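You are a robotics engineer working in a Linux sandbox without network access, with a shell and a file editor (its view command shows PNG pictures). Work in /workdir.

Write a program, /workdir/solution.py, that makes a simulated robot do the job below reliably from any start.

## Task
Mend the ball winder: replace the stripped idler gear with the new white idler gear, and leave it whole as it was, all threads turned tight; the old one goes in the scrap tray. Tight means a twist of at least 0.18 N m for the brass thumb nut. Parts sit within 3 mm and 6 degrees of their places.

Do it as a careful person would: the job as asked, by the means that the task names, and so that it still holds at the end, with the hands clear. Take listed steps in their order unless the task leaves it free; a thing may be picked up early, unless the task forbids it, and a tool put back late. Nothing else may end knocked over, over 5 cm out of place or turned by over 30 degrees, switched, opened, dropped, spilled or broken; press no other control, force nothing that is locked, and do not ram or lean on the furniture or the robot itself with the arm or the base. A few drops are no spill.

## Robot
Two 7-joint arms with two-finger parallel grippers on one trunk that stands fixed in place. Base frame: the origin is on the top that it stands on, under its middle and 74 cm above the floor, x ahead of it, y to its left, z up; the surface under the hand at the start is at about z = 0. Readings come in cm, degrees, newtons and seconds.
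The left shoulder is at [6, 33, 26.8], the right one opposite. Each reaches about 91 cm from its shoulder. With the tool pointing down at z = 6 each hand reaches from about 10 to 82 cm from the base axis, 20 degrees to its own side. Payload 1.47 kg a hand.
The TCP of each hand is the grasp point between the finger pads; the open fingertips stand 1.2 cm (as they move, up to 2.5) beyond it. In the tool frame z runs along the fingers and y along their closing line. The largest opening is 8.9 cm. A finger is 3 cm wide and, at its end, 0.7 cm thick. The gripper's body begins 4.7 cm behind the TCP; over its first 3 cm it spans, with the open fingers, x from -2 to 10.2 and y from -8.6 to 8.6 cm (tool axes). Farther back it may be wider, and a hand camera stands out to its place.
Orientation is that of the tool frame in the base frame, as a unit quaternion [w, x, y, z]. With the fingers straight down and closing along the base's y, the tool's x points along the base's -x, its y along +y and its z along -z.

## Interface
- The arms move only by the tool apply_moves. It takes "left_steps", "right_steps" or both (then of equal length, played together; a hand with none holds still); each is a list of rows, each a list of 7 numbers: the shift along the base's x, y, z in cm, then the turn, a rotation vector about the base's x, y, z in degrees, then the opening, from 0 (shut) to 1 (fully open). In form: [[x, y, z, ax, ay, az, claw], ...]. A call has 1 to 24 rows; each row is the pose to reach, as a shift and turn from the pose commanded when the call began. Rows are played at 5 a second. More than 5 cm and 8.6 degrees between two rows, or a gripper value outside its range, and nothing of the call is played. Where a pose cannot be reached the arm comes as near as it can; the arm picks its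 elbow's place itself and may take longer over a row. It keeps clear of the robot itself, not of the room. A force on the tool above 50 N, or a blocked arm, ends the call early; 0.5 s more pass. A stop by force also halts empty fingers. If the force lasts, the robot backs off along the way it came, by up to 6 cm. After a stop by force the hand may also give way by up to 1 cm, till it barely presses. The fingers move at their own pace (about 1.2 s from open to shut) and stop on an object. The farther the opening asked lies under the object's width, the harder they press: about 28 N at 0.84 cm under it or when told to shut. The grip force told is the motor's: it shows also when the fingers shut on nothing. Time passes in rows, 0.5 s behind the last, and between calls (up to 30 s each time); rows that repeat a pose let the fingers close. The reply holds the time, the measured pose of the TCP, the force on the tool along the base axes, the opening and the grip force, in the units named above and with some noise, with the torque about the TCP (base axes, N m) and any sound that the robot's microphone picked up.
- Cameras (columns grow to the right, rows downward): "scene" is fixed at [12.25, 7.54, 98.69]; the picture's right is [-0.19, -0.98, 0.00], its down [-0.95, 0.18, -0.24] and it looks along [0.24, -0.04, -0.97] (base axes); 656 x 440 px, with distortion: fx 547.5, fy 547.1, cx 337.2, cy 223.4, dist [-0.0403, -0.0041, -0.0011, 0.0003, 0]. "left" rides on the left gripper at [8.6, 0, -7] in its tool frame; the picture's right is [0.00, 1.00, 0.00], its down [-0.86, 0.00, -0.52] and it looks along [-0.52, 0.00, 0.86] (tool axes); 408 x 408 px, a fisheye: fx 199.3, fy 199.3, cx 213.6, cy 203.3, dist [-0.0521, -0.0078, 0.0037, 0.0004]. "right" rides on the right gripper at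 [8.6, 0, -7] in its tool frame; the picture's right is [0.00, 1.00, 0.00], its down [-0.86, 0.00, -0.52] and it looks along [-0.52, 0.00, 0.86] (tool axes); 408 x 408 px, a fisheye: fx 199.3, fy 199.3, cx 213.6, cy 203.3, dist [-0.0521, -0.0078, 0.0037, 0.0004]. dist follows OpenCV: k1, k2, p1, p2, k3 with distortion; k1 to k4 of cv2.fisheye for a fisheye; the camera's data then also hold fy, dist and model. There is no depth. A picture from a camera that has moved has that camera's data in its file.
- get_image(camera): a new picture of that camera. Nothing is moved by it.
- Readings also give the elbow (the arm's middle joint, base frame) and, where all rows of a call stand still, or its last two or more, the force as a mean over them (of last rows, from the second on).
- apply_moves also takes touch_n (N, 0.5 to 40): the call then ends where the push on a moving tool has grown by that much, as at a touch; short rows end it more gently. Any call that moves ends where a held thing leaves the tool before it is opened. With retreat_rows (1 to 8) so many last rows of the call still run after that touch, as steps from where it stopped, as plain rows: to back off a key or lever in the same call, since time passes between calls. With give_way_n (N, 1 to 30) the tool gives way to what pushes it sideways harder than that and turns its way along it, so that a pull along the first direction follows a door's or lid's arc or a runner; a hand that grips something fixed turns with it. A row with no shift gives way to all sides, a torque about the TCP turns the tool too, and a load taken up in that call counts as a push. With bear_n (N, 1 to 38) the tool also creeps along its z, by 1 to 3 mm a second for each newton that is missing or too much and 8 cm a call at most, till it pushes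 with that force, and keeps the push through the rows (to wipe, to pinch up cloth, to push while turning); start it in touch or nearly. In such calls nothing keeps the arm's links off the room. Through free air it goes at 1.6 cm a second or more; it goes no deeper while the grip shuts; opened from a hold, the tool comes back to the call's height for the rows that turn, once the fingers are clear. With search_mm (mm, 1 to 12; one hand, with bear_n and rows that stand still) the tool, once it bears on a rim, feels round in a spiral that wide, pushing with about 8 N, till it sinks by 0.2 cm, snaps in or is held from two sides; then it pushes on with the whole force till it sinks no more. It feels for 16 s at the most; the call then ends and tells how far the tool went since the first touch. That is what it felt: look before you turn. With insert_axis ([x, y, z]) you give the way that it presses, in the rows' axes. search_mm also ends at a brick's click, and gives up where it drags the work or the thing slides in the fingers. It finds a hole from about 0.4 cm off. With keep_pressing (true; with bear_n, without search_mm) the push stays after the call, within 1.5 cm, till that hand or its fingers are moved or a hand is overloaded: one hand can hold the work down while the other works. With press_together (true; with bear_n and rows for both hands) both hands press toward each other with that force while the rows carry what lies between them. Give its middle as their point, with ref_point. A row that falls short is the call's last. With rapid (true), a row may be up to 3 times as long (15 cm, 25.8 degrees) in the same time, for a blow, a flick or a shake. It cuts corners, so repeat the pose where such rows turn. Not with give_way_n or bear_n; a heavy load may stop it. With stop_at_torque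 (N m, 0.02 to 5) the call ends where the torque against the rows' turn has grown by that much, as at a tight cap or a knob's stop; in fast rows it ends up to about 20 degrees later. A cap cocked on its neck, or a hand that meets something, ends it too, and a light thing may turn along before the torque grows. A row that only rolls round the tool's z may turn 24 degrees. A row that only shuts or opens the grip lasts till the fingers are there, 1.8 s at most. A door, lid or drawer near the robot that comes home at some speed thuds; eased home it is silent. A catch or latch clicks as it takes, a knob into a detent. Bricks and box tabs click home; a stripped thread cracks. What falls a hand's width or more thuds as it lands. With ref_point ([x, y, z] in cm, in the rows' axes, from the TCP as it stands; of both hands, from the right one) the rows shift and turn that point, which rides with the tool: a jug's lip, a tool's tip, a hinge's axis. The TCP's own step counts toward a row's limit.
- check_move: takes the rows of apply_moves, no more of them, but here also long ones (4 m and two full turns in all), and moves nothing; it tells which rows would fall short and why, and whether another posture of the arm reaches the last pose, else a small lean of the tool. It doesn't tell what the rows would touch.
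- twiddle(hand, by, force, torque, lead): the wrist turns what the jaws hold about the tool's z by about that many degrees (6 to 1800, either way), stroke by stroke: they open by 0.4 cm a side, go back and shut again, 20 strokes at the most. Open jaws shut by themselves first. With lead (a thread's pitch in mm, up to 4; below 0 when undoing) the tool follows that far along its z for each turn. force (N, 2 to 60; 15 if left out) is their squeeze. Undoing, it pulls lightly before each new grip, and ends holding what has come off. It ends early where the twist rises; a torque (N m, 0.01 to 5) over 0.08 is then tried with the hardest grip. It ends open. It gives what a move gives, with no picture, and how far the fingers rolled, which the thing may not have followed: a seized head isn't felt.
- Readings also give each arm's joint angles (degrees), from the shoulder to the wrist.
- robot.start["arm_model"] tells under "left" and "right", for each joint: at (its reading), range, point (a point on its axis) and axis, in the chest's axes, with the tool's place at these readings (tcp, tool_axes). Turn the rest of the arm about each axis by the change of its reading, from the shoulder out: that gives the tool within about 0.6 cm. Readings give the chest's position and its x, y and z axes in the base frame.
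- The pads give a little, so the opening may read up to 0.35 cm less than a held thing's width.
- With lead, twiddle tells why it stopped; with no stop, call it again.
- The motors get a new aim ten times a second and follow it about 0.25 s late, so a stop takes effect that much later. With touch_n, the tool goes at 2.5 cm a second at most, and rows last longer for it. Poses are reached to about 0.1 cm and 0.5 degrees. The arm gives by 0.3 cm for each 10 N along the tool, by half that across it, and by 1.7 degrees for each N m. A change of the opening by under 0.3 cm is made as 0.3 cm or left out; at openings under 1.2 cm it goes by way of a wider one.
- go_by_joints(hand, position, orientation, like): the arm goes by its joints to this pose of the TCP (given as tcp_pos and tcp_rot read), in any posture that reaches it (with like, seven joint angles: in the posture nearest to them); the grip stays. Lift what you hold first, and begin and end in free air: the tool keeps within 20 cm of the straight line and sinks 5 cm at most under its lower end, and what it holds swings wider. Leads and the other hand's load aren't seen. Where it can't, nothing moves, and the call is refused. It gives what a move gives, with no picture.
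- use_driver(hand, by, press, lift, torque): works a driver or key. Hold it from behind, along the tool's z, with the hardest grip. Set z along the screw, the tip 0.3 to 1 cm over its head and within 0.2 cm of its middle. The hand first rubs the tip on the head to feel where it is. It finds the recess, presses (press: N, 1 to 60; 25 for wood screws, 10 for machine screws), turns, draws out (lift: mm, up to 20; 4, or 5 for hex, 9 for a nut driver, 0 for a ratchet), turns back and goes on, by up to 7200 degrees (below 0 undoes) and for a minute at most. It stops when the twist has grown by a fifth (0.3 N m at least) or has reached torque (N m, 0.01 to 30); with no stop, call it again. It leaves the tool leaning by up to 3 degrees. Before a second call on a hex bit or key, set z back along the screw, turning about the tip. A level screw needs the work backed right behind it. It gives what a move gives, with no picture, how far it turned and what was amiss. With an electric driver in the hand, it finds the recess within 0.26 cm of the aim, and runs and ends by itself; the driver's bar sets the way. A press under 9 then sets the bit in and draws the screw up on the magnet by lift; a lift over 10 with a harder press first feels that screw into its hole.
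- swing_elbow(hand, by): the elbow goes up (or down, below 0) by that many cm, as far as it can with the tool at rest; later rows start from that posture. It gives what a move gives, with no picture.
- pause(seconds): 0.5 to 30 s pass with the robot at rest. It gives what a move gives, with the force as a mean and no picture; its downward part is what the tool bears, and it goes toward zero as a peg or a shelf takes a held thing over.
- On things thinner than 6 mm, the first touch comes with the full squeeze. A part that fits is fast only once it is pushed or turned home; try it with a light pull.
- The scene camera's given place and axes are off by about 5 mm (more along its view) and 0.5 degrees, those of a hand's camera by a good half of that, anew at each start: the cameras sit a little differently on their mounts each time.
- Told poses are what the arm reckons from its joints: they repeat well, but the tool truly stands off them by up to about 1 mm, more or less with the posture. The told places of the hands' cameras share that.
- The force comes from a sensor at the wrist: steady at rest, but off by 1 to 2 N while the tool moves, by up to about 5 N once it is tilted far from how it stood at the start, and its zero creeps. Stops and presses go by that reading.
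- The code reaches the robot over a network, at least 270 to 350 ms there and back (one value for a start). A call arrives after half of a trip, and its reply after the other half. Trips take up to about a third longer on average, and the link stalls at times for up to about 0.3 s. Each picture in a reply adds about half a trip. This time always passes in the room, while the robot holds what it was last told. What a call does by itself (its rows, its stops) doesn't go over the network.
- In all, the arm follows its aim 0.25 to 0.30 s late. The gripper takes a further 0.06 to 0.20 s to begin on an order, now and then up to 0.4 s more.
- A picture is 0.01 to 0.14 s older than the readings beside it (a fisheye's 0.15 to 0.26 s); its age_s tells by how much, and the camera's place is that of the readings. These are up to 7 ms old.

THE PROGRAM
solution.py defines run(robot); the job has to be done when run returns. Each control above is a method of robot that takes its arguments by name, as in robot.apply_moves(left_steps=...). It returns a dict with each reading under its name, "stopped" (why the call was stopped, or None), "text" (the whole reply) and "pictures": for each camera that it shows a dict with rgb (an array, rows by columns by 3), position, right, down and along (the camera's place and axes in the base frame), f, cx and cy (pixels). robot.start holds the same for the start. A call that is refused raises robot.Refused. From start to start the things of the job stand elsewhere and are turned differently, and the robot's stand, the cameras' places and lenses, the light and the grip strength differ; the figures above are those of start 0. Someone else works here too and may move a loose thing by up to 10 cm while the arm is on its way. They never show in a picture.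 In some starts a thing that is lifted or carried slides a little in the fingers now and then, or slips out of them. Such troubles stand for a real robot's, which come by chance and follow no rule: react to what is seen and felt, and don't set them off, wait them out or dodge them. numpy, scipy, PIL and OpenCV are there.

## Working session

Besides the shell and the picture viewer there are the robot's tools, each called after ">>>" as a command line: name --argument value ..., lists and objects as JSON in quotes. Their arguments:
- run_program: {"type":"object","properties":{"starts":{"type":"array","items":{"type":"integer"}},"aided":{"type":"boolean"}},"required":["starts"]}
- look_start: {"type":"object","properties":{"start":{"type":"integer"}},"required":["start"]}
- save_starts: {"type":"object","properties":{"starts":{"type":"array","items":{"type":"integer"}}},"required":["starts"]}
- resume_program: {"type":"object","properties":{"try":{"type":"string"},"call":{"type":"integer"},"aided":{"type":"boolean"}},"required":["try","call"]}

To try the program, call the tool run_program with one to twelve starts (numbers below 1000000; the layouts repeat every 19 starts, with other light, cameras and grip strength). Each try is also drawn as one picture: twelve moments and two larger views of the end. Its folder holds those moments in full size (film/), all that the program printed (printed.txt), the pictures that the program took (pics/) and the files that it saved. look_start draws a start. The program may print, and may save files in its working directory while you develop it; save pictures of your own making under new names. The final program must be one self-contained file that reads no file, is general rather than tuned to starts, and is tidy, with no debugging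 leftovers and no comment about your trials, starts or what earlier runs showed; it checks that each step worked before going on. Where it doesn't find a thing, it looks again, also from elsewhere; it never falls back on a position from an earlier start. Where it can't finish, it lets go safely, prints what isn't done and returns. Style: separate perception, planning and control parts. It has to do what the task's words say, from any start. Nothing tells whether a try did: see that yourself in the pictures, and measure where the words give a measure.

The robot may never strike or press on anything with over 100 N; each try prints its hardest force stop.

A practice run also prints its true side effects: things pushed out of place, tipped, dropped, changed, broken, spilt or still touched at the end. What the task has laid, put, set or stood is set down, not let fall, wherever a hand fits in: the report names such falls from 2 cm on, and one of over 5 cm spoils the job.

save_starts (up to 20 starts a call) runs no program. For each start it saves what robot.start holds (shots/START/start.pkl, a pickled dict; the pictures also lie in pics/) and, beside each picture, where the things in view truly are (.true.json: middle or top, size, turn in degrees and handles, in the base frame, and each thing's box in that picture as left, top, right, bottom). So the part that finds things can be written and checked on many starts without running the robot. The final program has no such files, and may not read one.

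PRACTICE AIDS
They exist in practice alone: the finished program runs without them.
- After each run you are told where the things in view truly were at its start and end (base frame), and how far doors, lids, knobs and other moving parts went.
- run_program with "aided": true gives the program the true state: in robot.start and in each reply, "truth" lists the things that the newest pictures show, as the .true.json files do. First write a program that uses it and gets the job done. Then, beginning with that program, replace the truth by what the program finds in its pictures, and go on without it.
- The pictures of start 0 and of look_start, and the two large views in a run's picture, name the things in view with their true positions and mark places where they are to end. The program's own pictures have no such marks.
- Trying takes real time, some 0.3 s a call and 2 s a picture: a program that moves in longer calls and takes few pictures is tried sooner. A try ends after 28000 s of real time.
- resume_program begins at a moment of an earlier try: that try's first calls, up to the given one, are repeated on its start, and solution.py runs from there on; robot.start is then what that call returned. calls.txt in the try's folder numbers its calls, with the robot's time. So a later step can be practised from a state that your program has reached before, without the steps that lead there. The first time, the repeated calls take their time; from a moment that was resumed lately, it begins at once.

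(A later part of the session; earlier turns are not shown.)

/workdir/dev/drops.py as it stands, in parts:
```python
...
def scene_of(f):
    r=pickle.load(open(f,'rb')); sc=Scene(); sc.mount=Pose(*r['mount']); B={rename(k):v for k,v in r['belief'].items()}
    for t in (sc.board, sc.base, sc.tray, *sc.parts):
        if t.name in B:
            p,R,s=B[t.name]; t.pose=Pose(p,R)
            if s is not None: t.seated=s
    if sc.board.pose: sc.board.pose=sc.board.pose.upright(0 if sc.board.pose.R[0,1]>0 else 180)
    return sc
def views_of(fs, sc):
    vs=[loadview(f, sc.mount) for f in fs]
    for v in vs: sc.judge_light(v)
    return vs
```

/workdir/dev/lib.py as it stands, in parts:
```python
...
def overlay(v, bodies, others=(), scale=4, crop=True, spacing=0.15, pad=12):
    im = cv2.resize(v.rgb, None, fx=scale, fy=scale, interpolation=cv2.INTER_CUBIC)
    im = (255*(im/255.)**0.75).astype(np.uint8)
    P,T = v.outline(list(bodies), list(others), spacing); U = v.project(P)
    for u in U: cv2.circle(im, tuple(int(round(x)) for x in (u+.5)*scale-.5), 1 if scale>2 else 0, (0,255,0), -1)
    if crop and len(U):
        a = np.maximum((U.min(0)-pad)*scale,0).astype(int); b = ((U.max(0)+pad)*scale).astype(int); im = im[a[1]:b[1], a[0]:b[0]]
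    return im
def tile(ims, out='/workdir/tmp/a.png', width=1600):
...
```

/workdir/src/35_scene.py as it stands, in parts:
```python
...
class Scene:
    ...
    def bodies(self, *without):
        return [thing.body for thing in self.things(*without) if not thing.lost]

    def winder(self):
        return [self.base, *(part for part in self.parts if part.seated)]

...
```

>>> run_program --starts '[28,29,30,31,32,33,34,35,36,37,38,39]'

```text
start 28: the program ran to its end; ended at 1050 s after 520 calls; force stops 0; side effects: none; picture: runs/022_start28/film.png
truly, at the start (base frame, cm): drive gear middle [30.5, -28.8, 4.2], turned -90.0 degrees; cone pinion middle [30.5, -37.2, 4.2], turned -90.0 degrees; white idler gear middle [34.7, -49.5, 2.0], turned -71.0 degrees; gear cover middle [30.5, -33.0, 4.6], turned -90.0 degrees; brass thumb nut middle [30.5, -22.8, 6.2], turned -90.0 degrees; brass thumb nut middle [30.5, -43.2, 6.2], turned -90.0 degrees; winder crank middle [29.1, -28.8, 8.1], turned -90.0 degrees; winding cone middle [30.5, -37.2, 10.1], turned -90.0 degrees; stripped idler gear middle [30.5, -34.0, 3.7], turned -90.0 degrees; scrap tray top [32.4, -61.2, 1.3], turned -18.0 degrees; ball winder base middle [30.5, -33.0, 4.0], turned -90.0 degrees; brown project board middle [33.5, -33.0, 0.5], turned -90.0 degrees; winder leaflet middle [62.5, -33.0, 13.3], turned -90.0 degrees; scrap tray middle [32.4, -61.2, 1.9], turned -18.0 degrees; yellow jumper middle [31.2, 28.6, 2.8], its own corners (two of the hem, then the upper outer ends) [[40.9, 27.3, 1.0], [22.7, 19.6, 0.8], [26.6, 27.0, 0.8], [30.7, 34.0, 0.9]], the middle of its top edge [32.7, 21.8, 0.6], 20% lying open; canvas basket middle [31.0, 28.4, 3.5],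 turned -90.0 degrees
truly, at the end (base frame, cm): drive gear middle [30.4, -28.7, 4.2], turned -90.0 degrees; cone pinion middle [30.4, -37.1, 4.2], turned -90.0 degrees; white idler gear middle [30.3, -33.9, 3.7], turned -71.0 degrees; gear cover middle [30.4, -32.9, 4.6], turned -90.0 degrees; brass thumb nut middle [30.4, -22.7, 6.2], turned 65.0 degrees; brass thumb nut middle [30.4, -43.1, 6.2], turned 89.0 degrees; winder crank middle [29.0, -28.7, 8.1], turned -91.0 degrees; winding cone middle [30.4, -37.1, 10.1], turned -83.0 degrees; stripped idler gear middle [32.3, -61.5, 2.4], turned -119.0 degrees; scrap tray top [32.4, -61.2, 1.3], turned -18.0 degrees; scrap tray middle [32.4, -61.2, 1.9], turned -18.0 degrees; ball winder base middle [30.4, -32.9, 4.0], turned -90.0 degrees; brown project board middle [33.5, -33.0, 0.5], turned -90.0 degrees; yellow jumper middle [31.2, 28.6, 2.8], its own corners (two of the hem, then the upper outer ends) [[40.9, 27.3, 1.0], [22.7, 19.6, 0.8], [26.6, 27.0, 0.8], [30.7, 34.0, 0.9]], the middle of its top edge [32.7, 21.8, 0.6], 20% lying open; canvas basket middle [31.0, 28.4, 3.5], turned -90.0 degrees
While fitting the crank: the crank slipped out of the fingers
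The winder is mended.
time 1050.0 calls 520

start 29: the program ran to its end; ended at 889 s after 444 calls; force stops 0; side effects: none; picture: runs/022_start29/film.png
truly, at the start (base frame, cm): drive gear middle [30.5, -28.8, 4.2], turned -90.0 degrees; cone pinion middle [30.5, -37.2, 4.2], turned -90.0 degrees; white idler gear middle [38.3, -50.7, 2.0], turned 88.0 degrees; gear cover middle [30.5, -33.0, 4.6], turned -90.0 degrees; brass thumb nut middle [30.5, -22.8, 6.2], turned -90.0 degrees; brass thumb nut middle [30.5, -43.2, 6.2], turned -90.0 degrees; winder crank middle [29.1, -28.8, 8.1], turned -90.0 degrees; winding cone middle [30.5, -37.2, 10.1], turned -90.0 degrees; stripped idler gear middle [30.5, -34.0, 3.7], turned -90.0 degrees; scrap tray top [39.5, -63.0, 1.3], turned -90.0 degrees; scrap tray middle [39.5, -63.0, 1.9], turned -90.0 degrees; ball winder base middle [30.5, -33.0, 4.0], turned -90.0 degrees; brown project board middle [33.5, -33.0, 0.5], turned -90.0 degrees; winder leaflet middle [62.6, -32.3, 13.3], turned -90.0 degrees
truly, at the end (base frame, cm): drive gear middle [30.2, -28.7, 4.2], turned -90.0 degrees; cone pinion middle [30.3, -37.1, 4.2], turned -90.0 degrees; white idler gear middle [30.2, -33.9, 3.7], turned 88.0 degrees; gear cover middle [30.2, -32.9, 4.6], turned -90.0 degrees; brass thumb nut middle [30.2, -22.7, 6.2], turned 71.0 degrees; brass thumb nut middle [30.3, -43.1, 6.2], turned 78.0 degrees; winder crank middle [28.8, -28.7, 8.1], turned -90.0 degrees; winding cone middle [30.3, -37.1, 10.1], turned -90.0 degrees; stripped idler gear middle [39.5, -63.3, 2.4], turned -90.0 degrees; scrap tray top [39.5, -63.0, 1.3], turned -90.0 degrees; scrap tray middle [39.5, -63.0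, 1.9], turned -90.0 degrees; yellow jumper middle [31.2, 28.6, 2.8], its own corners (two of the hem, then the upper outer ends) [[40.9, 27.3, 1.0], [22.7, 19.6, 0.8], [26.6, 27.0, 0.8], [30.7, 34.1, 0.9]], the middle of its top edge [32.7, 21.8, 0.6], 20% lying open; canvas basket middle [31.0, 28.4, 3.5], turned -90.0 degrees; ball winder base middle [30.3, -32.9, 4.0], turned -90.0 degrees; brown project board middle [33.5, -32.9, 0.5], turned -90.0 degrees; winder leaflet middle [62.6, -32.3, 13.3], turned -90.0 degrees
The winder is mended.
time 889.2 calls 444

start 30: the program ran to its end; ended at 889 s after 448 calls; force stops 0; side effects: none; picture: runs/022_start30/film.png
truly, at the start (base frame, cm): drive gear middle [35.5, 16.2, 4.2], turned -90.0 degrees; cone pinion middle [35.5, 7.8, 4.2], turned -90.0 degrees; white idler gear middle [41.3, -6.3, 2.0], turned -77.0 degrees; gear cover middle [35.5, 12.0, 4.6], turned -90.0 degrees; brass thumb nut middle [35.5, 22.2, 6.2], turned -90.0 degrees; brass thumb nut middle [35.5, 1.8, 6.2], turned -90.0 degrees; winder crank middle [34.1, 16.2, 8.1], turned -90.0 degrees; winding cone middle [35.5, 7.8, 10.1], turned -90.0 degrees; stripped idler gear middle [35.5, 11.0, 3.7], turned -90.0 degrees; scrap tray top [44.5, -18.0, 1.3], turned -90.0 degrees; scrap tray middle [44.5, -18.0, 1.9], turned -90.0 degrees; ball winder base middle [35.5, 12.0, 4.0], turned -90.0 degrees; brown project board middle [38.5, 12.0, 0.5], turned -90.0 degrees; winder leaflet middle [67.5, 12.0, 13.3], turned -90.0 degrees
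truly, at the end (base frame, cm): drive gear middle [35.4, 16.3, 4.2], turned -90.0 degrees; cone pinion middle [35.4, 7.9, 4.2], turned -90.0 degrees; white idler gear middle [35.3, 11.1, 3.7], turned -75.0 degrees; gear cover middle [35.4, 12.1, 4.6], turned -90.0 degrees; brass thumb nut middle [35.4, 1.9, 6.2], turned 78.0 degrees; winder crank middle [34.0, 16.3, 8.1], turned -90.0 degrees; winding cone middle [35.4, 7.9, 10.1], turned -91.0 degrees; stripped idler gear middle [44.4, -17.7, 2.4], turned -90.0 degrees; scrap tray top [44.5, -18.0, 1.3], turned -90.0 degrees; scrap tray middle [44.5, -18.0, 1.9], turned -90.0 degrees; ball winder base middle [35.4, 12.1, 4.0], turned -90.0 degrees; brown project board middle [38.5, 12.0, 0.5], turned -90.0 degrees; winder leaflet middle [67.5, 12.0, 13.3], turned -90.0 degrees
The winder is mended.
time 888.8 calls 448

start 31: the program ran to its end; ended at 873 s after 444 calls; force stops 0; side effects: none; picture: runs/022_start31/film.png
truly, at the start (base frame, cm): drive gear middle [35.5, -23.8, 4.2], turned -90.0 degrees; cone pinion middle [35.5, -32.2, 4.2], turned -90.0 degrees; white idler gear middle [33.1, -45.5, 2.0], turned 71.0 degrees; gear cover middle [35.5, -28.0, 4.6], turned -90.0 degrees; brass thumb nut middle [35.5, -17.8, 6.2], turned -90.0 degrees; brass thumb nut middle [35.5, -38.2, 6.2], turned -90.0 degrees; winder crank middle [34.1, -23.8, 8.1], turned -90.0 degrees; winding cone middle [35.5, -32.2, 10.1], turned -90.0 degrees; stripped idler gear middle [35.5, -29.0, 3.7], turned -90.0 degrees; scrap tray top [44.5, -58.0, 1.3], turned -90.0 degrees; scrap tray middle [44.5, -58.0, 1.9], turned -90.0 degrees; ball winder base middle [35.5, -28.0, 4.0], turned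 -90.0 degrees; brown project board middle [38.5, -28.0, 0.5], turned -90.0 degrees; winder leaflet middle [68.1, -28.9, 13.3], turned -89.0 degrees
truly, at the end (base frame, cm): drive gear middle [35.1, -23.6, 4.2], turned -90.0 degrees; cone pinion middle [35.2, -32.0, 4.2], turned -90.0 degrees; white idler gear middle [35.2, -28.8, 3.7], turned 72.0 degrees; gear cover middle [35.0, -27.8, 4.6], turned -90.0 degrees; brass thumb nut middle [35.1, -17.6, 6.2], turned 78.0 degrees; brass thumb nut middle [35.2, -38.0, 6.2], turned 66.0 degrees; winder crank middle [33.7, -23.5, 8.1], turned -91.0 degrees; winding cone middle [35.1, -32.0, 10.1], turned -90.0 degrees; stripped idler gear middle [44.5, -58.3, 2.4], turned -89.0 degrees; scrap tray top [44.5, -58.0, 1.3], turned -90.0 degrees; scrap tray middle [44.5, -58.0, 1.9], turned -90.0 degrees; yellow jumper middle [36.2, 33.6, 2.8], its own corners (two of the hem, then the upper outer ends) [[45.9, 32.3, 1.0], [27.7, 24.6, 0.8], [31.6, 32.0, 0.8], [35.7, 39.0, 0.9]], the middle of its top edge [37.7, 26.8, 0.6], 20% lying open; canvas basket middle [36.0, 33.4, 3.5], turned -90.0 degrees; ball winder base middle [35.1, -27.8, 4.0], turned -90.0 degrees; brown project board middle [38.5, -27.9, 0.5], turned -90.0 degrees; winder leaflet middle [68.1, -28.9, 13.3], turned -89.0 degrees
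The winder is mended.
time 873.1 calls 444

start 32: the program ran to its end; ended at 891 s after 450 calls; force stops 0; side effects: none; picture: runs/022_start32/film.png
truly, at the start (base frame, cm): drive gear middle [35.5, -18.8, 4.2], turned -90.0 degrees; cone pinion middle [35.5, -27.2, 4.2], turned -90.0 degrees; white idler gear middle [44.0, -32.2, 2.0], turned 31.0 degrees; gear cover middle [35.5, -23.0, 4.6], turned -90.0 degrees; brass thumb nut middle [35.5, -12.8, 6.2], turned -90.0 degrees; brass thumb nut middle [35.5, -33.2, 6.2], turned -90.0 degrees; winder crank middle [34.1, -18.8, 8.1], turned -90.0 degrees; winding cone middle [35.5, -27.2, 10.1], turned -90.0 degrees; stripped idler gear middle [35.5, -24.0, 3.7], turned -90.0 degrees; scrap tray top [44.5, -53.0, 1.3], turned -90.0 degrees; winder leaflet middle [68.1, -18.6, 13.3], turned -90.0 degrees; ball winder base middle [35.5, -23.0, 4.0], turned -90.0 degrees; brown project board middle [38.5, -23.0, 0.5], turned -90.0 degrees; scrap tray middle [44.5, -53.0, 1.9], turned -90.0 degrees
truly, at the end (base frame, cm): drive gear middle [35.5, -18.8, 4.2], turned -90.0 degrees; cone pinion middle [35.5, -27.2, 4.2], turned -90.0 degrees; white idler gear middle [35.4, -24.0, 3.7], turned 104.0 degrees; gear cover middle [35.4, -23.0, 4.6], turned -90.0 degrees; brass thumb nut middle [35.4, -12.8, 6.2], turned 85.0 degrees; brass thumb nut middle [35.5, -33.2, 6.2], turned 70.0 degrees; winder crank middle [34.1, -18.8, 8.1], turned -89.0 degrees; winding cone middle [35.5, -27.2, 10.1], turned -91.0 degrees; stripped idler gear middle [45.1, -53.3, 2.4], turned -89.0 degrees; scrap tray top [44.5, -53.0, 1.3], turned -90.0 degrees; scrap tray middle [44.5, -53.0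, 1.9], turned -90.0 degrees; yellow jumper middle [36.2, 38.6, 2.8], its own corners (two of the hem, then the upper outer ends) [[45.9, 37.3, 1.0], [27.7, 29.6, 0.8], [31.6, 37.0, 0.8], [35.7, 44.0, 0.9]], the middle of its top edge [37.7, 31.8, 0.6], 20% lying open; canvas basket middle [36.0, 38.4, 3.5], turned -90.0 degrees; ball winder base middle [35.5, -23.0, 4.0], turned -90.0 degrees; brown project board middle [38.5, -23.0, 0.5], turned -90.0 degrees
The winder is mended.
time 890.8 calls 450

start 33: the program ran to its end; ended at 857 s after 449 calls; force stops 0; side effects: none; picture: runs/022_start33/film.png
truly, at the start (base frame, cm): drive gear middle [35.5, -23.8, 4.2], turned -90.0 degrees; cone pinion middle [35.5, -32.2, 4.2], turned -90.0 degrees; white idler gear middle [44.3, -25.9, 2.0], turned 136.0 degrees; gear cover middle [35.5, -28.0, 4.6], turned -90.0 degrees; brass thumb nut middle [35.5, -17.8, 6.2], turned -90.0 degrees; brass thumb nut middle [35.5, -38.2, 6.2], turned -90.0 degrees; winder crank middle [34.1, -23.8, 8.1], turned -90.0 degrees; winding cone middle [35.5, -32.2, 10.1], turned -90.0 degrees; stripped idler gear middle [35.5, -29.0, 3.7], turned -90.0 degrees; scrap tray top [44.5, -58.0, 1.3], turned -90.0 degrees; winder leaflet middle [67.8, -21.1, 13.3], turned -91.0 degrees; ball winder base middle [35.5, -28.0, 4.0], turned -90.0 degrees; brown project board middle [38.5, -28.0, 0.5], turned -90.0 degrees; scrap tray middle [44.5, -58.0, 1.9], turned -90.0 degrees
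truly, at the end (base frame, cm): drive gear middle [35.3, -23.7, 4.2], turned -90.0 degrees; cone pinion middle [35.3, -32.1, 4.2], turned -90.0 degrees; white idler gear middle [35.3, -28.9, 3.7], turned 135.0 degrees; gear cover middle [35.3, -27.8, 4.6], turned -90.0 degrees; brass thumb nut middle [35.3, -17.7, 6.2], turned 75.0 degrees; brass thumb nut middle [35.3, -38.1, 6.2], turned 89.0 degrees; winder crank middle [33.9, -23.7, 8.1], turned -90.0 degrees; winding cone middle [35.3, -32.1, 10.1], turned -90.0 degrees; stripped idler gear middle [44.5, -58.3, 2.4], turned -90.0 degrees; scrap tray top [44.5, -58.0, 1.3], turned -90.0 degrees; scrap tray middle [44.5, -58.0, 1.9], turned -90.0 degrees; yellow jumper middle [36.2, 33.6, 2.8], its own corners (two of the hem, then the upper outer ends) [[45.9, 32.3, 1.0], [27.7, 24.6, 0.8], [31.6, 32.0, 0.8], [35.7, 39.0, 0.9]], the middle of its top edge [37.7, 26.8, 0.6], 20% lying open; canvas basket middle [36.0, 33.4, 3.5], turned -90.0 degrees; ball winder base middle [35.3, -27.9, 4.0], turned -90.0 degrees; brown project board middle [38.5, -27.9, 0.5], turned -90.0 degrees
The winder is mended.
time 857.3 calls 449

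start 34: the program ran to its end; ended at 889 s after 443 calls; force stops 0; side effects: none; picture: runs/022_start34/film.png
truly, at the start (base frame, cm): drive gear middle [35.5, -28.8, 4.2], turned -90.0 degrees; cone pinion middle [35.5, -37.2, 4.2], turned -90.0 degrees; white idler gear middle [42.2, -50.2, 2.0], turned -11.0 degrees; gear cover middle [35.5, -33.0, 4.6], turned -90.0 degrees; brass thumb nut middle [35.5, -22.8, 6.2], turned -90.0 degrees; brass thumb nut middle [35.5, -43.2, 6.2], turned -90.0 degrees; winder crank middle [34.1, -28.8, 8.1], turned -90.0 degrees; winding cone middle [35.5, -37.2, 10.1], turned -90.0 degrees; stripped idler gear middle [35.5, -34.0, 3.7], turned -90.0 degrees; scrap tray top [37.1, -59.2, 1.3], turned 169.0 degrees; scrap tray middle [37.1, -59.2, 1.9], turned 169.0 degrees; ball winder base middle [35.5, -33.0, 4.0], turned -90.0 degrees; brown project board middle [38.5, -33.0, 0.5], turned -90.0 degrees; winder leaflet middle [67.5, -33.0, 13.3], turned -90.0 degrees; yellow jumper middle [36.2, 28.6, 2.8], its own corners (two of the hem, then the upper outer ends) [[45.9, 27.3, 1.0], [27.7, 19.6, 0.8], [31.6, 27.0, 0.8], [35.7, 34.0, 0.9]], the middle of its top edge [37.7, 21.8, 0.6], 20% lying open; canvas basket middle [36.0, 28.4, 3.5], turned -90.0 degrees
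truly, at the end (base frame, cm): drive gear middle [35.4, -28.7, 4.2], turned -89.0 degrees; cone pinion middle [35.5, -37.1, 4.2], turned -90.0 degrees; white idler gear middle [35.4, -33.9, 3.7], turned -12.0 degrees; gear cover middle [35.4, -32.9, 4.6], turned -90.0 degrees; brass thumb nut middle [35.4, -22.7, 6.2], turned 111.0 degrees; brass thumb nut middle [35.5, -43.1, 6.2], turned 57.0 degrees; winder crank middle [34.0, -28.7, 8.1], turned -91.0 degrees; winding cone middle [35.5, -37.1, 10.1], turned -91.0 degrees; stripped idler gear middle [37.0, -59.3, 2.4], turned -89.0 degrees; scrap tray top [37.1, -59.2, 1.3], turned 169.0 degrees; scrap tray middle [37.1, -59.2, 1.9], turned 169.0 degrees; ball winder base middle [35.4, -32.9, 4.0], turned -90.0 degrees; brown project board middle [38.5, -33.0, 0.5], turned -90.0 degrees; yellow jumper middle [36.2, 28.6, 2.8], its own corners (two of the hem, then the upper outer ends) [[45.9, 27.3, 1.0], [27.7, 19.6, 0.8], [31.6, 27.0, 0.8], [35.7, 34.0, 0.9]], the middle of its top edge [37.7, 21.8, 0.6], 20% lying open; canvas basket middle [36.0, 28.4, 3.5], turned -90.0 degrees; winder leaflet middle [67.5, -33.0, 13.3], turned -90.0 degrees
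The winder is mended.
time 888.5 calls 443

start 35: the program ran to its end; ended at 914 s after 466 calls; force stops 0; side effects: none; picture: runs/022_start35/film.png
truly, at the start (base frame, cm): drive gear middle [35.5, 16.2, 4.2], turned -90.0 degrees; cone pinion middle [35.5, 7.8, 4.2], turned -90.0 degrees; white idler gear middle [42.2, -4.5, 2.0], turned -36.0 degrees; gear cover middle [35.5, 12.0, 4.6], turned -90.0 degrees; brass thumb nut middle [35.5, 22.2, 6.2], turned -90.0 degrees; brass thumb nut middle [35.5, 1.8, 6.2], turned -90.0 degrees; winder crank middle [34.1, 16.2, 8.1], turned -90.0 degrees; winding cone middle [35.5, 7.8, 10.1], turned -90.0 degrees; stripped idler gear middle [35.5, 11.0, 3.7], turned -90.0 degrees; scrap tray top [44.5, -18.0, 1.3], turned -90.0 degrees; scrap tray middle [44.5, -18.0, 1.9], turned -90.0 degrees; ball winder base middle [35.5, 12.0, 4.0], turned -90.0 degrees; brown project board middle [38.5, 12.0, 0.5], turned -90.0 degrees; winder leaflet middle [67.9, 13.9, 13.3], turned -90.0 degrees
truly, at the end (base frame, cm): drive gear middle [35.5, 16.3, 4.2], turned -90.0 degrees; cone pinion middle [35.5, 7.9, 4.2], turned -90.0 degrees; white idler gear middle [35.5, 11.1, 3.7], turned -35.0 degrees; gear cover middle [35.5, 12.0, 4.6], turned -90.0 degrees; brass thumb nut middle [35.5, 22.3, 6.2], turned 78.0 degrees; brass thumb nut middle [35.6, 1.9, 6.2], turned 90.0 degrees; winder crank middle [34.1, 16.3, 8.1], turned -89.0 degrees; winding cone middle [35.5, 7.9, 10.1], turned -90.0 degrees; stripped idler gear middle [44.5, -18.0, 2.4], turned -90.0 degrees; scrap tray top [44.5, -18.0, 1.3], turned -90.0 degrees; scrap tray middle [44.5, -18.0, 1.9], turned -90.0 degrees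; ball winder base middle [35.5, 12.1, 4.0], turned -90.0 degrees; brown project board middle [38.5, 12.0, 0.5], turned -90.0 degrees; winder leaflet middle [67.9, 13.9, 13.3], turned -90.0 degrees
While fitting the cover: the winder is not where it stood
The winder is mended.
time 913.8 calls 466

start 36: the program ran to its end; ended at 997 s after 487 calls; force stops 0; side effects: none; picture: runs/022_start36/film.png
truly, at the start (base frame, cm): drive gear middle [35.5, 16.2, 4.2], turned -90.0 degrees; cone pinion middle [35.5, 7.8, 4.2], turned -90.0 degrees; white idler gear middle [43.7, -8.6, 2.0], turned -96.0 degrees; gear cover middle [35.5, 12.0, 4.6], turned -90.0 degrees; brass thumb nut middle [35.5, 22.2, 6.2], turned -90.0 degrees; brass thumb nut middle [35.5, 1.8, 6.2], turned -90.0 degrees; winder crank middle [34.1, 16.2, 8.1], turned -90.0 degrees; winding cone middle [35.5, 7.8, 10.1], turned -90.0 degrees; stripped idler gear middle [35.5, 11.0, 3.7], turned -90.0 degrees; scrap tray top [44.5, -18.0, 1.3], turned -90.0 degrees; scrap tray middle [44.5, -18.0, 1.9], turned -90.0 degrees; ball winder base middle [35.5, 12.0, 4.0], turned -90.0 degrees; brown project board middle [38.5, 12.0, 0.5], turned -90.0 degrees; winder leaflet middle [67.5, 12.0, 13.3], turned -90.0 degrees
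truly, at the end (base frame, cm): drive gear middle [35.3, 16.2, 4.2], turned -90.0 degrees; cone pinion middle [35.3, 7.8, 4.2], turned -90.0 degrees; white idler gear middle [35.3, 11.0, 3.7], turned -95.0 degrees; gear cover middle [35.3, 12.0, 4.6], turned -89.0 degrees; brass thumb nut middle [35.2, 22.2, 6.2], turned 85.0 degrees; brass thumb nut middle [35.4, 1.8, 6.2], turned 78.0 degrees; winder crank middle [33.9, 16.2, 8.1], turned -89.0 degrees; winding cone middle [35.3, 7.8, 10.1], turned -90.0 degrees; stripped idler gear middle [44.4, -17.8, 2.4], turned -90.0 degrees; scrap tray top [44.5, -18.0, 1.3], turned -90.0 degrees; scrap tray middle [44.5, -18.0, 1.9], turned -90.0 degrees; ball winder base middle [35.3, 12.0, 4.0], turned -90.0 degrees; brown project board middle [38.5, 12.0, 0.5], turned -90.0 degrees; winder leaflet middle [67.5, 12.0, 13.3], turned -90.0 degrees
While taking off the crank: the crank slipped out of the fingers
The winder is mended.
time 997.1 calls 487

start 37: the program ran to its end; ended at 698 s after 380 calls; force stops 0; side effects: none; picture: runs/022_start37/film.png
truly, at the start (base frame, cm): drive gear middle [30.5, 11.2, 4.2], turned -90.0 degrees; cone pinion middle [30.5, 2.8, 4.2], turned -90.0 degrees; white idler gear middle [39.3, 0.6, 2.0], turned 171.0 degrees; gear cover middle [30.5, 7.0, 4.6], turned -90.0 degrees; brass thumb nut middle [30.5, 17.2, 6.2], turned -90.0 degrees; brass thumb nut middle [30.5, -3.2, 6.2], turned -90.0 degrees; winder crank middle [29.1, 11.2, 8.1], turned -90.0 degrees; winding cone middle [30.5, 2.8, 10.1], turned -90.0 degrees; stripped idler gear middle [30.5, 6.0, 3.7], turned -90.0 degrees; scrap tray top [29.9, -19.4, 1.3], turned 165.0 degrees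; scrap tray middle [29.9, -19.4, 1.9], turned 165.0 degrees; ball winder base middle [30.5, 7.0, 4.0], turned -90.0 degrees; brown project board middle [33.5, 7.0, 0.5], turned -90.0 degrees; winder leaflet middle [62.8, 8.2, 13.3], turned -90.0 degrees
truly, at the end (base frame, cm): drive gear middle [30.4, 11.2, 4.2], turned -90.0 degrees; cone pinion middle [30.3, 2.8, 4.2], turned -90.0 degrees; white idler gear middle [30.3, 6.0, 3.7], turned 98.0 degrees; gear cover middle [41.3, 5.8, 1.7], turned -91.0 degrees; brass thumb nut middle [20.5, 16.0, 1.7], turned -67.0 degrees; brass thumb nut middle [32.5, -9.2, 1.7], turned -58.0 degrees; winder crank middle [34.1, 25.1, 3.3], turned -90.0 degrees; winding cone middle [20.5, -7.0, 5.3], turned -90.0 degrees; stripped idler gear middle [29.9, -19.5, 2.4], turned -90.0 degrees; scrap tray top [29.9, -19.4, 1.3], turned 165.0 degrees; ball winder base middle [30.4, 7.0, 4.0], turned -90.0 degrees; brown project board middle [33.5, 7.0, 0.5], turned -90.0 degrees; winder leaflet middle [62.8, 8.2, 13.3], turned -90.0 degrees; scrap tray middle [29.9, -19.4, 1.9], turned 165.0 degrees
While fitting the cover: the winder is not where it stood
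While fitting the cover: the winder does not look as it should
Not done: fitting the cover; fitting the nut by the crank; fitting the nut by the cone; fitting the crank; fitting the cone; checking the scrap tray
time 698.0 calls 380

start 38: the program ran to its end; ended at 935 s after 464 calls; force stops 0; side effects: none; picture: runs/022_start38/film.png
truly, at the start (base frame, cm): drive gear middle [35.5, 16.2, 4.2], turned -90.0 degrees; white idler gear middle [39.5, -5.3, 2.0], turned -89.0 degrees; gear cover middle [35.5, 12.0, 4.6], turned -90.0 degrees; brass thumb nut middle [35.5, 22.2, 6.2], turned -90.0 degrees; brass thumb nut middle [35.5, 1.8, 6.2], turned -90.0 degrees; winder crank middle [34.1, 16.2, 8.1], turned -90.0 degrees; winding cone middle [35.5, 7.8, 10.1], turned -90.0 degrees; stripped idler gear middle [35.5, 11.0, 3.7], turned -90.0 degrees; scrap tray top [44.5, -18.0, 1.3], turned -90.0 degrees; scrap tray middle [44.5, -18.0, 1.9], turned -90.0 degrees; ball winder base middle [35.5, 12.0, 4.0], turned -90.0 degrees; brown project board middle [38.5, 12.0, 0.5], turned -90.0 degrees; winder leaflet middle [67.5, 12.0, 13.3], turned -90.0 degrees
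truly, at the end (base frame, cm): drive gear middle [35.3, 16.3, 4.2], turned -90.0 degrees; cone pinion middle [35.4, 7.9, 4.2], turned -89.0 degrees; white idler gear middle [35.3, 11.1, 3.7], turned -86.0 degrees; gear cover middle [35.2, 12.1, 4.6], turned -89.0 degrees; brass thumb nut middle [35.4, 1.9, 6.2], turned 89.0 degrees; winder crank middle [33.9, 16.4, 8.1], turned -91.0 degrees; winding cone middle [35.4, 7.9, 10.1], turned -90.0 degrees; stripped idler gear middle [44.4, -18.0, 2.4], turned -90.0 degrees; scrap tray top [44.5, -18.0, 1.3], turned -90.0 degrees; scrap tray middle [44.5, -18.0, 1.9], turned -90.0 degrees; ball winder base middle [35.3, 12.1, 4.0], turned -89.0 degrees; brown project board middle [38.5, 12.0, 0.5], turned -90.0 degrees; winder leaflet middle [67.5, 12.0, 13.3], turned -90.0 degrees
The winder is mended.
time 935.0 calls 464

start 39: the program ran to its end; ended at 921 s after 459 calls; force stops 0; side effects: none; picture: runs/022_start39/film.png
truly, at the start (base frame, cm): drive gear middle [35.5, -23.8, 4.2], turned -90.0 degrees; cone pinion middle [35.5, -32.2, 4.2], turned -90.0 degrees; white idler gear middle [39.5, -48.2, 2.0], turned 156.0 degrees; gear cover middle [35.5, -28.0, 4.6], turned -90.0 degrees; brass thumb nut middle [35.5, -17.8, 6.2], turned -90.0 degrees; brass thumb nut middle [35.5, -38.2, 6.2], turned -90.0 degrees; winder crank middle [34.1, -23.8, 8.1], turned -90.0 degrees; winding cone middle [35.5, -32.2, 10.1], turned -90.0 degrees; stripped idler gear middle [35.5, -29.0, 3.7], turned -90.0 degrees; scrap tray top [44.5, -58.0, 1.3], turned -90.0 degrees; ball winder base middle [35.5, -28.0, 4.0], turned -90.0 degrees; brown project board middle [38.5, -28.0,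 0.5], turned -90.0 degrees; scrap tray middle [44.5, -58.0, 1.9], turned -90.0 degrees; winder leaflet middle [67.5, -28.0, 13.3], turned -90.0 degrees
truly, at the end (base frame, cm): drive gear middle [35.2, -23.7, 4.2], turned -90.0 degrees; cone pinion middle [35.2, -32.1, 4.2], turned -90.0 degrees; white idler gear middle [35.2, -28.9, 3.7], turned 156.0 degrees; gear cover middle [35.2, -27.9, 4.6], turned -90.0 degrees; brass thumb nut middle [35.3, -17.7, 6.2], turned 99.0 degrees; brass thumb nut middle [35.2, -38.1, 6.2], turned 92.0 degrees; winder crank middle [33.8, -23.7, 8.1], turned -90.0 degrees; winding cone middle [35.2, -32.1, 10.1], turned -89.0 degrees; stripped idler gear middle [44.5, -58.2, 2.4], turned -91.0 degrees; scrap tray top [44.5, -58.0, 1.3], turned -90.0 degrees; scrap tray middle [44.5, -58.0, 1.9], turned -90.0 degrees; yellow jumper middle [36.2, 33.6, 2.8], its own corners (two of the hem, then the upper outer ends) [[45.9, 32.3, 1.0], [27.7, 24.6, 0.8], [31.6, 32.0, 0.8], [35.7, 39.1, 0.9]], the middle of its top edge [37.7, 26.8, 0.6], 20% lying open; canvas basket middle [36.0, 33.4, 3.5], turned -90.0 degrees; ball winder base middle [35.2, -27.9, 4.0], turned -90.0 degrees; brown project board middle [38.5, -27.9, 0.5], turned -90.0 degrees; winder leaflet middle [67.5, -28.0, 13.3], turned -90.0 degrees
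The winder is mended.
time 921.0 calls 459
```

```bash
cd /workdir && cp solution.py tmp/solution_022.py; for s in 37 35; do n=$(grep -n '!!' runs/022_start$s/log.txt | head -1 | cut -d: -f1); sed -n "$((n-32)),$((n+14))p" runs/022_start$s/log.txt | grep -vE "settle|^#[0-9]+ [lr] " | cut -c1-200; echo; done; python3 - <<'E'
from PIL import Image
ims=[Image.open(f'/workdir/runs/022_start{s}/film.png').crop((0,600,1280,1000)) for s in (30,38)]
W=Image.new('RGB',(1280,800)); [W.paste(i,(0,400*k)) for k,i in enumerate(ims)]; W.save('/workdir/tmp/a.png')
E
```

```text
#260 picture
   follow_winder winder -> True [30.2   6.98  0.9 ]  e=0.80/557 cpu=0.2
   sits_home white gear -> True [30.2   5.98  2.6 ]  e=0.64/121 cpu=0.0 dz=0.10
== fitting the cover
#263 picture
   confirm cover -> True [42.17 18.98  0.9 ]  e=0.81/370 cpu=0.2
#266 picture
   confirm cover -> True [42.15 19.02  0.9 ]  e=0.75/370 cpu=0.2
#269 picture
   confirm cover -> True [42.1 19.   0.9]  e=0.74/354 cpu=0.2
#274 picture
   pose_in_hand cover -> moved [-0.01  0.02 -0.02] [ 0.21  0.   -0.14] [30.18  7.03  6.93]  e=0.75/354 cpu=0.2
   follow_winder winder -> False [30.2   6.98  0.9 ]  e=0.36/703 cpu=0.4
!! SETBACK the winder is not where it stood
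== fitting the cover
  > survey left []
#277 picture
#279 picture
#281 picture
   survey winder -> False [30.2   6.98  0.9 ]  e=0.49/2299 cpu=0.9
   find_winder winder -> False [30.2   6.98  0.9 ]  e=0.49/2299 cpu=0.1
!! SETBACK the winder does not look as it should
== fitting the cover
  > survey left []

#256 picture
   follow_winder winder -> True [35.69 12.01  0.9 ]  e=0.74/525 cpu=0.1
   sits_home white gear -> True [35.69 11.01  2.6 ]  e=0.68/118 cpu=0.0 dz=0.17
== fitting the cover
#259 picture
   confirm cover -> True [47.72 19.96  0.9 ]  e=0.83/370 cpu=0.2
#262 picture
   confirm cover -> True [47.68 19.99  0.9 ]  e=0.73/370 cpu=0.2
#265 picture
   confirm cover -> False [47.68 19.99  0.9 ]  e=0.70/356 cpu=0.2
#270 picture
   pose_in_hand cover -> moved [ 0.07 -0.    0.  ] [ 0.27 -0.   -0.16] [35.84 12.11  6.92]  e=0.66/356 cpu=0.2
   follow_winder winder -> False [35.69 12.01  0.9 ]  e=0.39/700 cpu=0.4
!! SETBACK the winder is not where it stood
== fitting the cover
  > survey left []
#273 picture
#275 picture
#277 picture
   survey winder -> True [35.61 12.05  0.9 ]  e=0.54/2300 cpu=0.9
```

View /workdir/tmp/a.png

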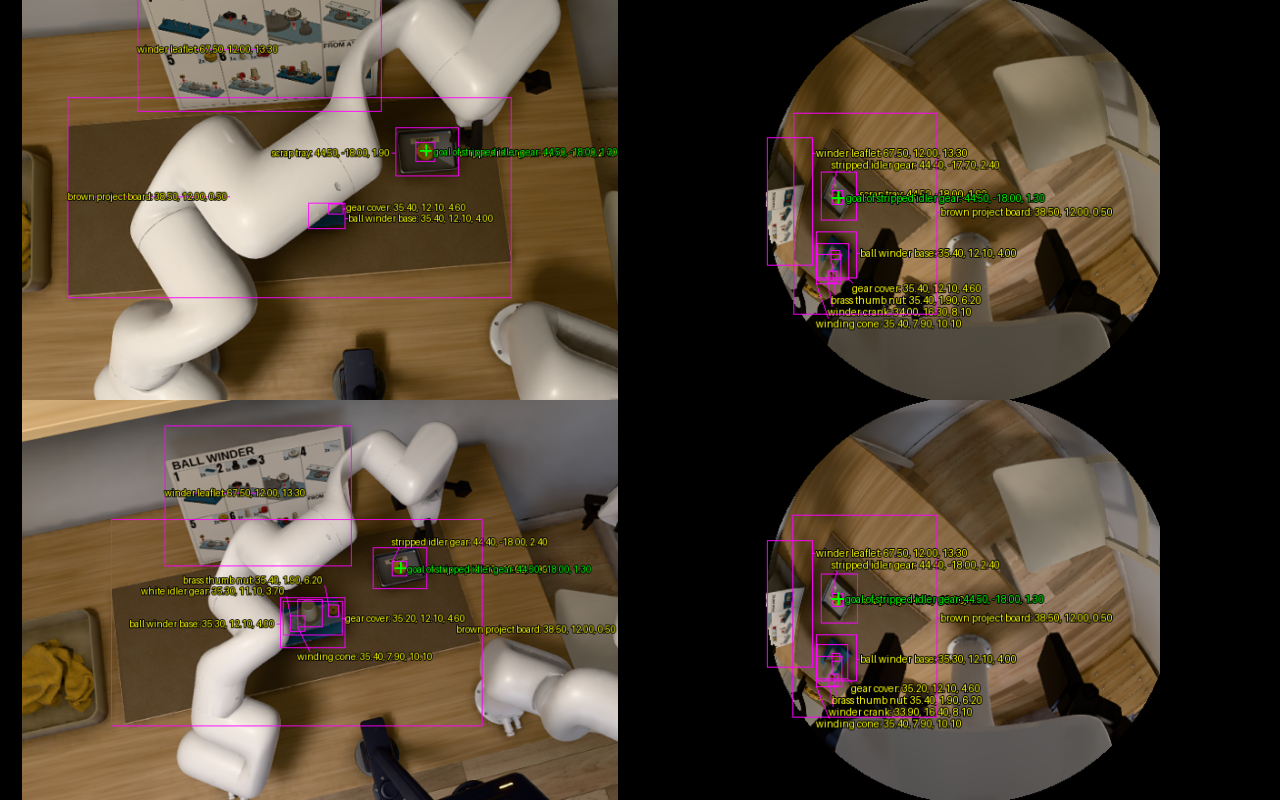

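```bash
cd /workdir && cat > tmp/v.py <<'E'
exec(open('/workdir/dev/drops.py').read())
ims=[]
for f in ('/workdir/runs/022_start37/p0274.pkl','/workdir/runs/022_start35/p0270.pkl'):
    sc=scene_of(f); v=views_of([f],sc)[0]; W=[t.body for t in sc.winder()]
    ims+= [cv2.resize(v.rgb,None,fx=1.8,fy=1.8), overlay(v,W,sc.bodies(*sc.winder()),scale=2,crop=False)]
tile([i[:560] for i in ims])
E
python3 tmp/v.py; cat src/20_view.py src/25_fit.py; for s in 28 29 30 31 32 33 34 35 36 37 38 39; do echo -n "$s: "; sed -n '/== fitting the cover/,/== fitting the nut/p' runs/022_start$s/log.txt | grep follow_winder | sed 's/.*e=//; s/ cpu.*//' | tr '\n' ' '; echo; done
```

```text
# ----------------------------------------------------------------------------
# Perception: pictures and edge fitting
# ----------------------------------------------------------------------------

EDGE_STRENGTH = 10.0
MOUNT_SPREAD = np.array([0.3, 0.3, 0.4, 0.4, 0.4, 0.4])


class View:
    """One picture of a hand camera, with the hand that hides part of it."""

    def __init__(self, picture, hand, mount):
        self.told = Pose(picture["position"], np.c_[picture["right"], picture["down"], picture["along"]])
        self.mount = mount
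        self.hand = hand
        self.focal = np.array([picture["f"], picture["fy"]])
        self.centre = np.array([picture["cx"], picture["cy"]])
        self.distortion = np.array(picture["dist"], float)
        self.image = cv2.GaussianBlur(picture["rgb"].astype(np.float32), (0, 0), 0.7)
        self.board_colour = np.array([105.0, 85.0, 60.0])
        light = cv2.GaussianBlur(self.image.mean(axis=2), (0, 0), 8)
        self.relief = self.image * (130 / (30 + light))[..., None]
        down, across = np.gradient(self.relief, axis=(0, 1))
        self.structure = np.stack([across * across, 2 * across * down, down * down], axis=-1).sum(axis=2)

    @property
    def camera(self):
        return self.told @ self.mount

    def project(self, points, camera=None):
        local = (camera or self.camera).inverse()(points)
        off = np.maximum(np.hypot(local[..., 0], local[..., 1]), 1e-9)
        angle = np.arctan2(off, local[..., 2])
        bent = angle * (1 + sum(k * angle ** (2 * i + 2) for i, k in enumerate(self.distortion)))
        bent = np.where(angle < 1.3, bent, angle)
        return self.centre + self.focal * local[..., :2] * (bent / off)[..., None]

    def frames(self, pixels):
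        """Which pixels lie well inside the round picture."""
        size = np.array(self.image.shape[1::-1])
        return ((np.linalg.norm(pixels - self.centre, axis=-1) < 0.475 * size[0])
                & np.all((pixels > 5) & (pixels < size - 6), axis=-1))

    def sees(self, points, bodies):
        """Which points lie in the picture with none of the bodies, nor the hand, in front."""
        seen = self.frames(self.project(points))
        eye = self.camera.p
        for body in [*bodies, self.hand]:
            local, local_eye = body.pose.inverse()(points), body.pose.inverse()(eye)
            margin = 0.08 if body is self.hand else -0.02
            for solid in body.solids:
                if solid.opaque:
                    seen[seen] = ~hides(solid, local[seen], local_eye, margin)
        return seen

    def mask(self, bodies, margin=2):
        """A picture that is 1 where the bodies stand."""
        mask = np.zeros(self.image.shape[:2], np.float32)
        for body in bodies:
            for solid in body.solids:
                pixels = np.clip(self.project(body.pose(solid.corners())), -999, 999)
                cv2.fillConvexPoly(mask, cv2.convexHull(np.round(pixels).astype(np.int32)), 1)
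        return cv2.dilate(mask, np.ones((2 * margin + 1,) * 2)) if margin else mask

    def outline(self, bodies, others, spacing=0.25):
        """The edge points of the bodies that are in sight, and their tangents."""
        parts = [body.edges(self.camera.p, spacing) for body in bodies]
        points, tangents = (np.concatenate(column) for column in zip(*parts))
        seen = self.sees(points, [*bodies, *others])
        return points[seen], tangents[seen]

    def normals(self, points, tangents):
        along = unit(self.project(points + 0.02 * tangents) - self.project(points))
        return np.stack([-along[..., 1], along[..., 0]], axis=-1)

    def edge_response(self, pixels, normals):
        """From 0 to 1: how clearly the picture changes across each normal."""
        x, y = normals.T
        energy = np.sum(sample(self.structure, pixels) * np.c_[x * x, x * y, y * y], axis=-1)
        strength = np.sqrt(np.maximum(energy, 0))
        return strength / (strength + EDGE_STRENGTH)

    def find_edges(self, pixels, normals, reach):
        """The offset and the strength of the likeliest edge along each normal."""
        offsets = np.arange(-reach - 1, reach + 1.01, 0.5)
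        along = normals[:, None, ::-1] * (1, -1)
        spots = pixels[:, None] + offsets[:, None] * normals[:, None]
        profile = sum(sample(self.relief, spots + k * along) for k in (-1, 0, 1)) / 3
        slope = np.linalg.norm(profile[:, 2:] - profile[:, :-2], axis=-1)
        offsets = offsets[1:-1]
        left, middle, right = slope[:, :-2], slope[:, 1:-1], slope[:, 2:]
        peaks = middle * (middle >= left) * (middle > right)
        best = np.argmax(peaks * np.exp(-(offsets[1:-1] / reach) ** 2), axis=1)
        left, middle, right, peak = (a[np.arange(len(best)), best] for a in (left, middle, right, peaks))
        fine = 0.25 * (left - right) / np.minimum(left - 2 * middle + right, -1e-6)
        return offsets[1:-1][best] + np.clip(fine, -0.25, 0.25), peak


def sample(image, pixels):
    flat = pixels.reshape(-1, 2)
    planes = image.reshape(*image.shape[:2], -1)
    values = [map_coordinates(planes[..., k], flat.T[::-1], order=1, mode="nearest") for k in range(planes.shape[2])]
    return np.stack(values, axis=-1).reshape(pixels.shape[:-1] + image.shape[2:])


def hides(solid, points, eye, margin):
    """Whether the solid stands between each point and the eye."""
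    low, high = solid.box()
    ray = eye - points
    ray = np.where(np.abs(ray) < 1e-9, 1e-9, ray)
    a, b = (low - margin - points) / ray, (high + margin - points) / ray
    enter = np.maximum(np.minimum(a, b).max(axis=1), 0.004)
    leave = np.minimum(np.maximum(a, b).min(axis=1), 1)
    hidden = enter < leave
    steps = enter[hidden, None] + (leave - enter)[hidden, None] * np.linspace(0.02, 0.98, 16)
    hidden[hidden] = solid.holds(points[hidden, None] + steps[..., None] * ray[hidden, None], margin).any(axis=1)
    return hidden


def fit_edges(bodies, views, others, spread, axes=None, mount_spread=None, reaches=(3, 2, 1.5, 1.5)):
    """Moves the bodies as one so that their edges fall on those of the pictures.

    spread tells how far the first body may be off: three shifts and three turns, in the
    given axes. With mount_spread the place of the camera on its mount is fitted too.
    Returns the pose of the first body.
    """
    axes = np.eye(3) if axes is None else axes
    start, first_mount = bodies[0].pose, views[0].mount
    spread = np.r_[spread, np.zeros(6) if mount_spread is None else mount_spread]
    free = np.flatnonzero(spread)

    def unpack(state):
        return start.nudged(np.r_[axes @ state[:3], axes @ state[3:6]]), first_mount @ Pose().nudged(state[6:])

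    state = np.zeros(12)
    for reach in reaches:
        pose = unpack(state)[0]
        moved = moved_together(bodies, pose)
        rows, misses, weights = [], [], []
        for view in views:
            points, tangents = view.outline(moved, others)
            pixels, normals = view.project(points), view.normals(points, tangents)
            offsets, strengths = view.find_edges(pixels, normals, reach)
            columns = []
            for index in free:
                varied, varied_mount = unpack(state + 1e-3 * np.eye(12)[index])
                shifted = view.project((varied @ pose.inverse())(points), view.told @ varied_mount)
                columns.append(np.sum((shifted - pixels) * normals, axis=1) / 1e-3)
            rows.append(np.stack(columns, axis=1))
            misses.append(offsets)
            weights.append(strengths ** 2 / (strengths ** 2 + EDGE_STRENGTH ** 2))
        state[free] += robust_step(np.concatenate(rows), np.concatenate(misses), np.concatenate(weights),
                                   state[free], spread[free], reach / 3)
        for view in views:
            view.mount = unpack(state)[1]
    return unpack(state)[0]


def robust_step(rows, misses, weights, state, spread, scale):
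    """A least-squares step that plays down stray edges and keeps near the prior."""
    step = np.zeros(len(state))
    for width in scale * np.array([4, 2, 1, 1, 1]):
        trust = weights / (1 + ((misses - rows @ step) / width) ** 2) ** 2
        step = np.linalg.solve((rows.T * trust) @ rows + np.diag(spread ** -2.0),
                               rows.T @ (trust * misses) - state / spread ** 2)
    return step


def align(bodies, views, others, steps, axes=None, doubt=0.001):
    """Tries the steps (shifts and turns in the given axes) and returns the pose whose edges suit best.

    doubt is the share of its score that a pose loses for each cm, or each 10 degrees, of its step.
    """
    axes = np.eye(3) if axes is None else axes
    start = bodies[0].pose
    steps = np.array(list(itertools.product(*steps)), float)
    shifts = steps[:, :3] @ axes.T
    turns = rotation(steps[:, 3:] @ axes.T)
    score = np.zeros(len(steps))
    for view in views:
        points, tangents = view.outline(bodies, others)
        every = 1 + len(points) // 250
        points, tangents = points[::every], tangents[::every]
        moved = start.p + shifts[:, None] + (points - start.p) @ turns.transpose(0, 2, 1)
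        score += view.edge_response(view.project(moved), view.normals(points, tangents)).sum(axis=1)
    best = np.argmax(score * (1 - doubt * np.linalg.norm(steps * (1, 1, 1, 0.1, 0.1, 0.1), axis=1)))
    return Pose(start.p + shifts[best], turns[best] @ start.R)


def moved_together(bodies, pose):
    motion = pose @ bodies[0].pose.inverse()
    return [bodies[0].at(pose), *(body.at(motion @ body.pose) for body in bodies[1:])]


def edge_match(bodies, views, others):
    """The share of the edges in sight that the pictures show, and how many are in sight."""
    hits = []
    for view in views:
        points, tangents = view.outline(bodies, others)
        offsets, strengths = view.find_edges(view.project(points), view.normals(points, tangents), 2.5)
        hits.extend(ramp(np.abs(offsets), 1.5, 0.8) * ramp(strengths, 3, 7))
    return (float(np.mean(hits)) if hits else 0.0), len(hits)


def calibrate(bodies, views, others):
    """Finds the camera's true place on its mount and the pose of the bodies from several sides."""
    points = bodies[0].pose.inverse()(np.concatenate([body.cloud()[::40] for body in bodies]))
    seen = []
    for view in views:
        pose = align(bodies, [view], others, [span(1.4, 0.2), span(1.4, 0.2), [0], [0], [0], span(4, 2)])
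        pose = align(moved_together(bodies, pose), [view], others,
                     [span(0.3, 0.1), span(0.3, 0.1), span(0.9, 0.3), [0], [0], span(1, 0.5)])
        pose = fit_edges(moved_together(bodies, pose), [view], others, [0.5, 0.5, 0.5, 0.7, 0.7, 1])
        seen.append(view.project(pose(points)))

    def unpack(state):
        return pose.nudged(np.r_[state[:2], BOARD_TOP - pose.p[2], 0, 0, 0]).upright(state[2]), Pose().nudged(state[3:])

    def misses(state):
        placed, mount = unpack(state)
        return np.concatenate([(view.project(placed(points), view.told @ mount) - pixels).ravel()
                               for view, pixels in zip(views, seen)] + [state[3:] / MOUNT_SPREAD])

    placed, mount = unpack(least_squares(misses, np.zeros(9)).x)
    for view in views:
        view.mount = mount
    return fit_edges(moved_together(bodies, placed), views, others, [0.3, 0.3, 0, 0, 0, 1], mount_spread=MOUNT_SPREAD)


28: 0.56/685 0.59/683 0.66/725 
29: 0.53/689 0.52/685 0.63/727 
30: 0.49/694 0.50/694 0.58/733 
31: 0.57/686 0.56/685 0.65/725 
32: 0.53/690 0.54/686 0.62/726 
33: 0.60/693 0.63/687 0.71/726 
34: 0.52/688 0.54/683 0.64/727 
35: 0.39/700 0.46/702 0.45/696 0.54/737 
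36: 0.50/694 0.51/685 0.59/736 
37: 0.36/703 0.39/702 0.37/701 0.36/705 0.37/702 0.35/699 0.35/704 
38: 0.48/702 0.48/694 0.56/735 
39: 0.52/687 0.53/688 0.66/726 
```

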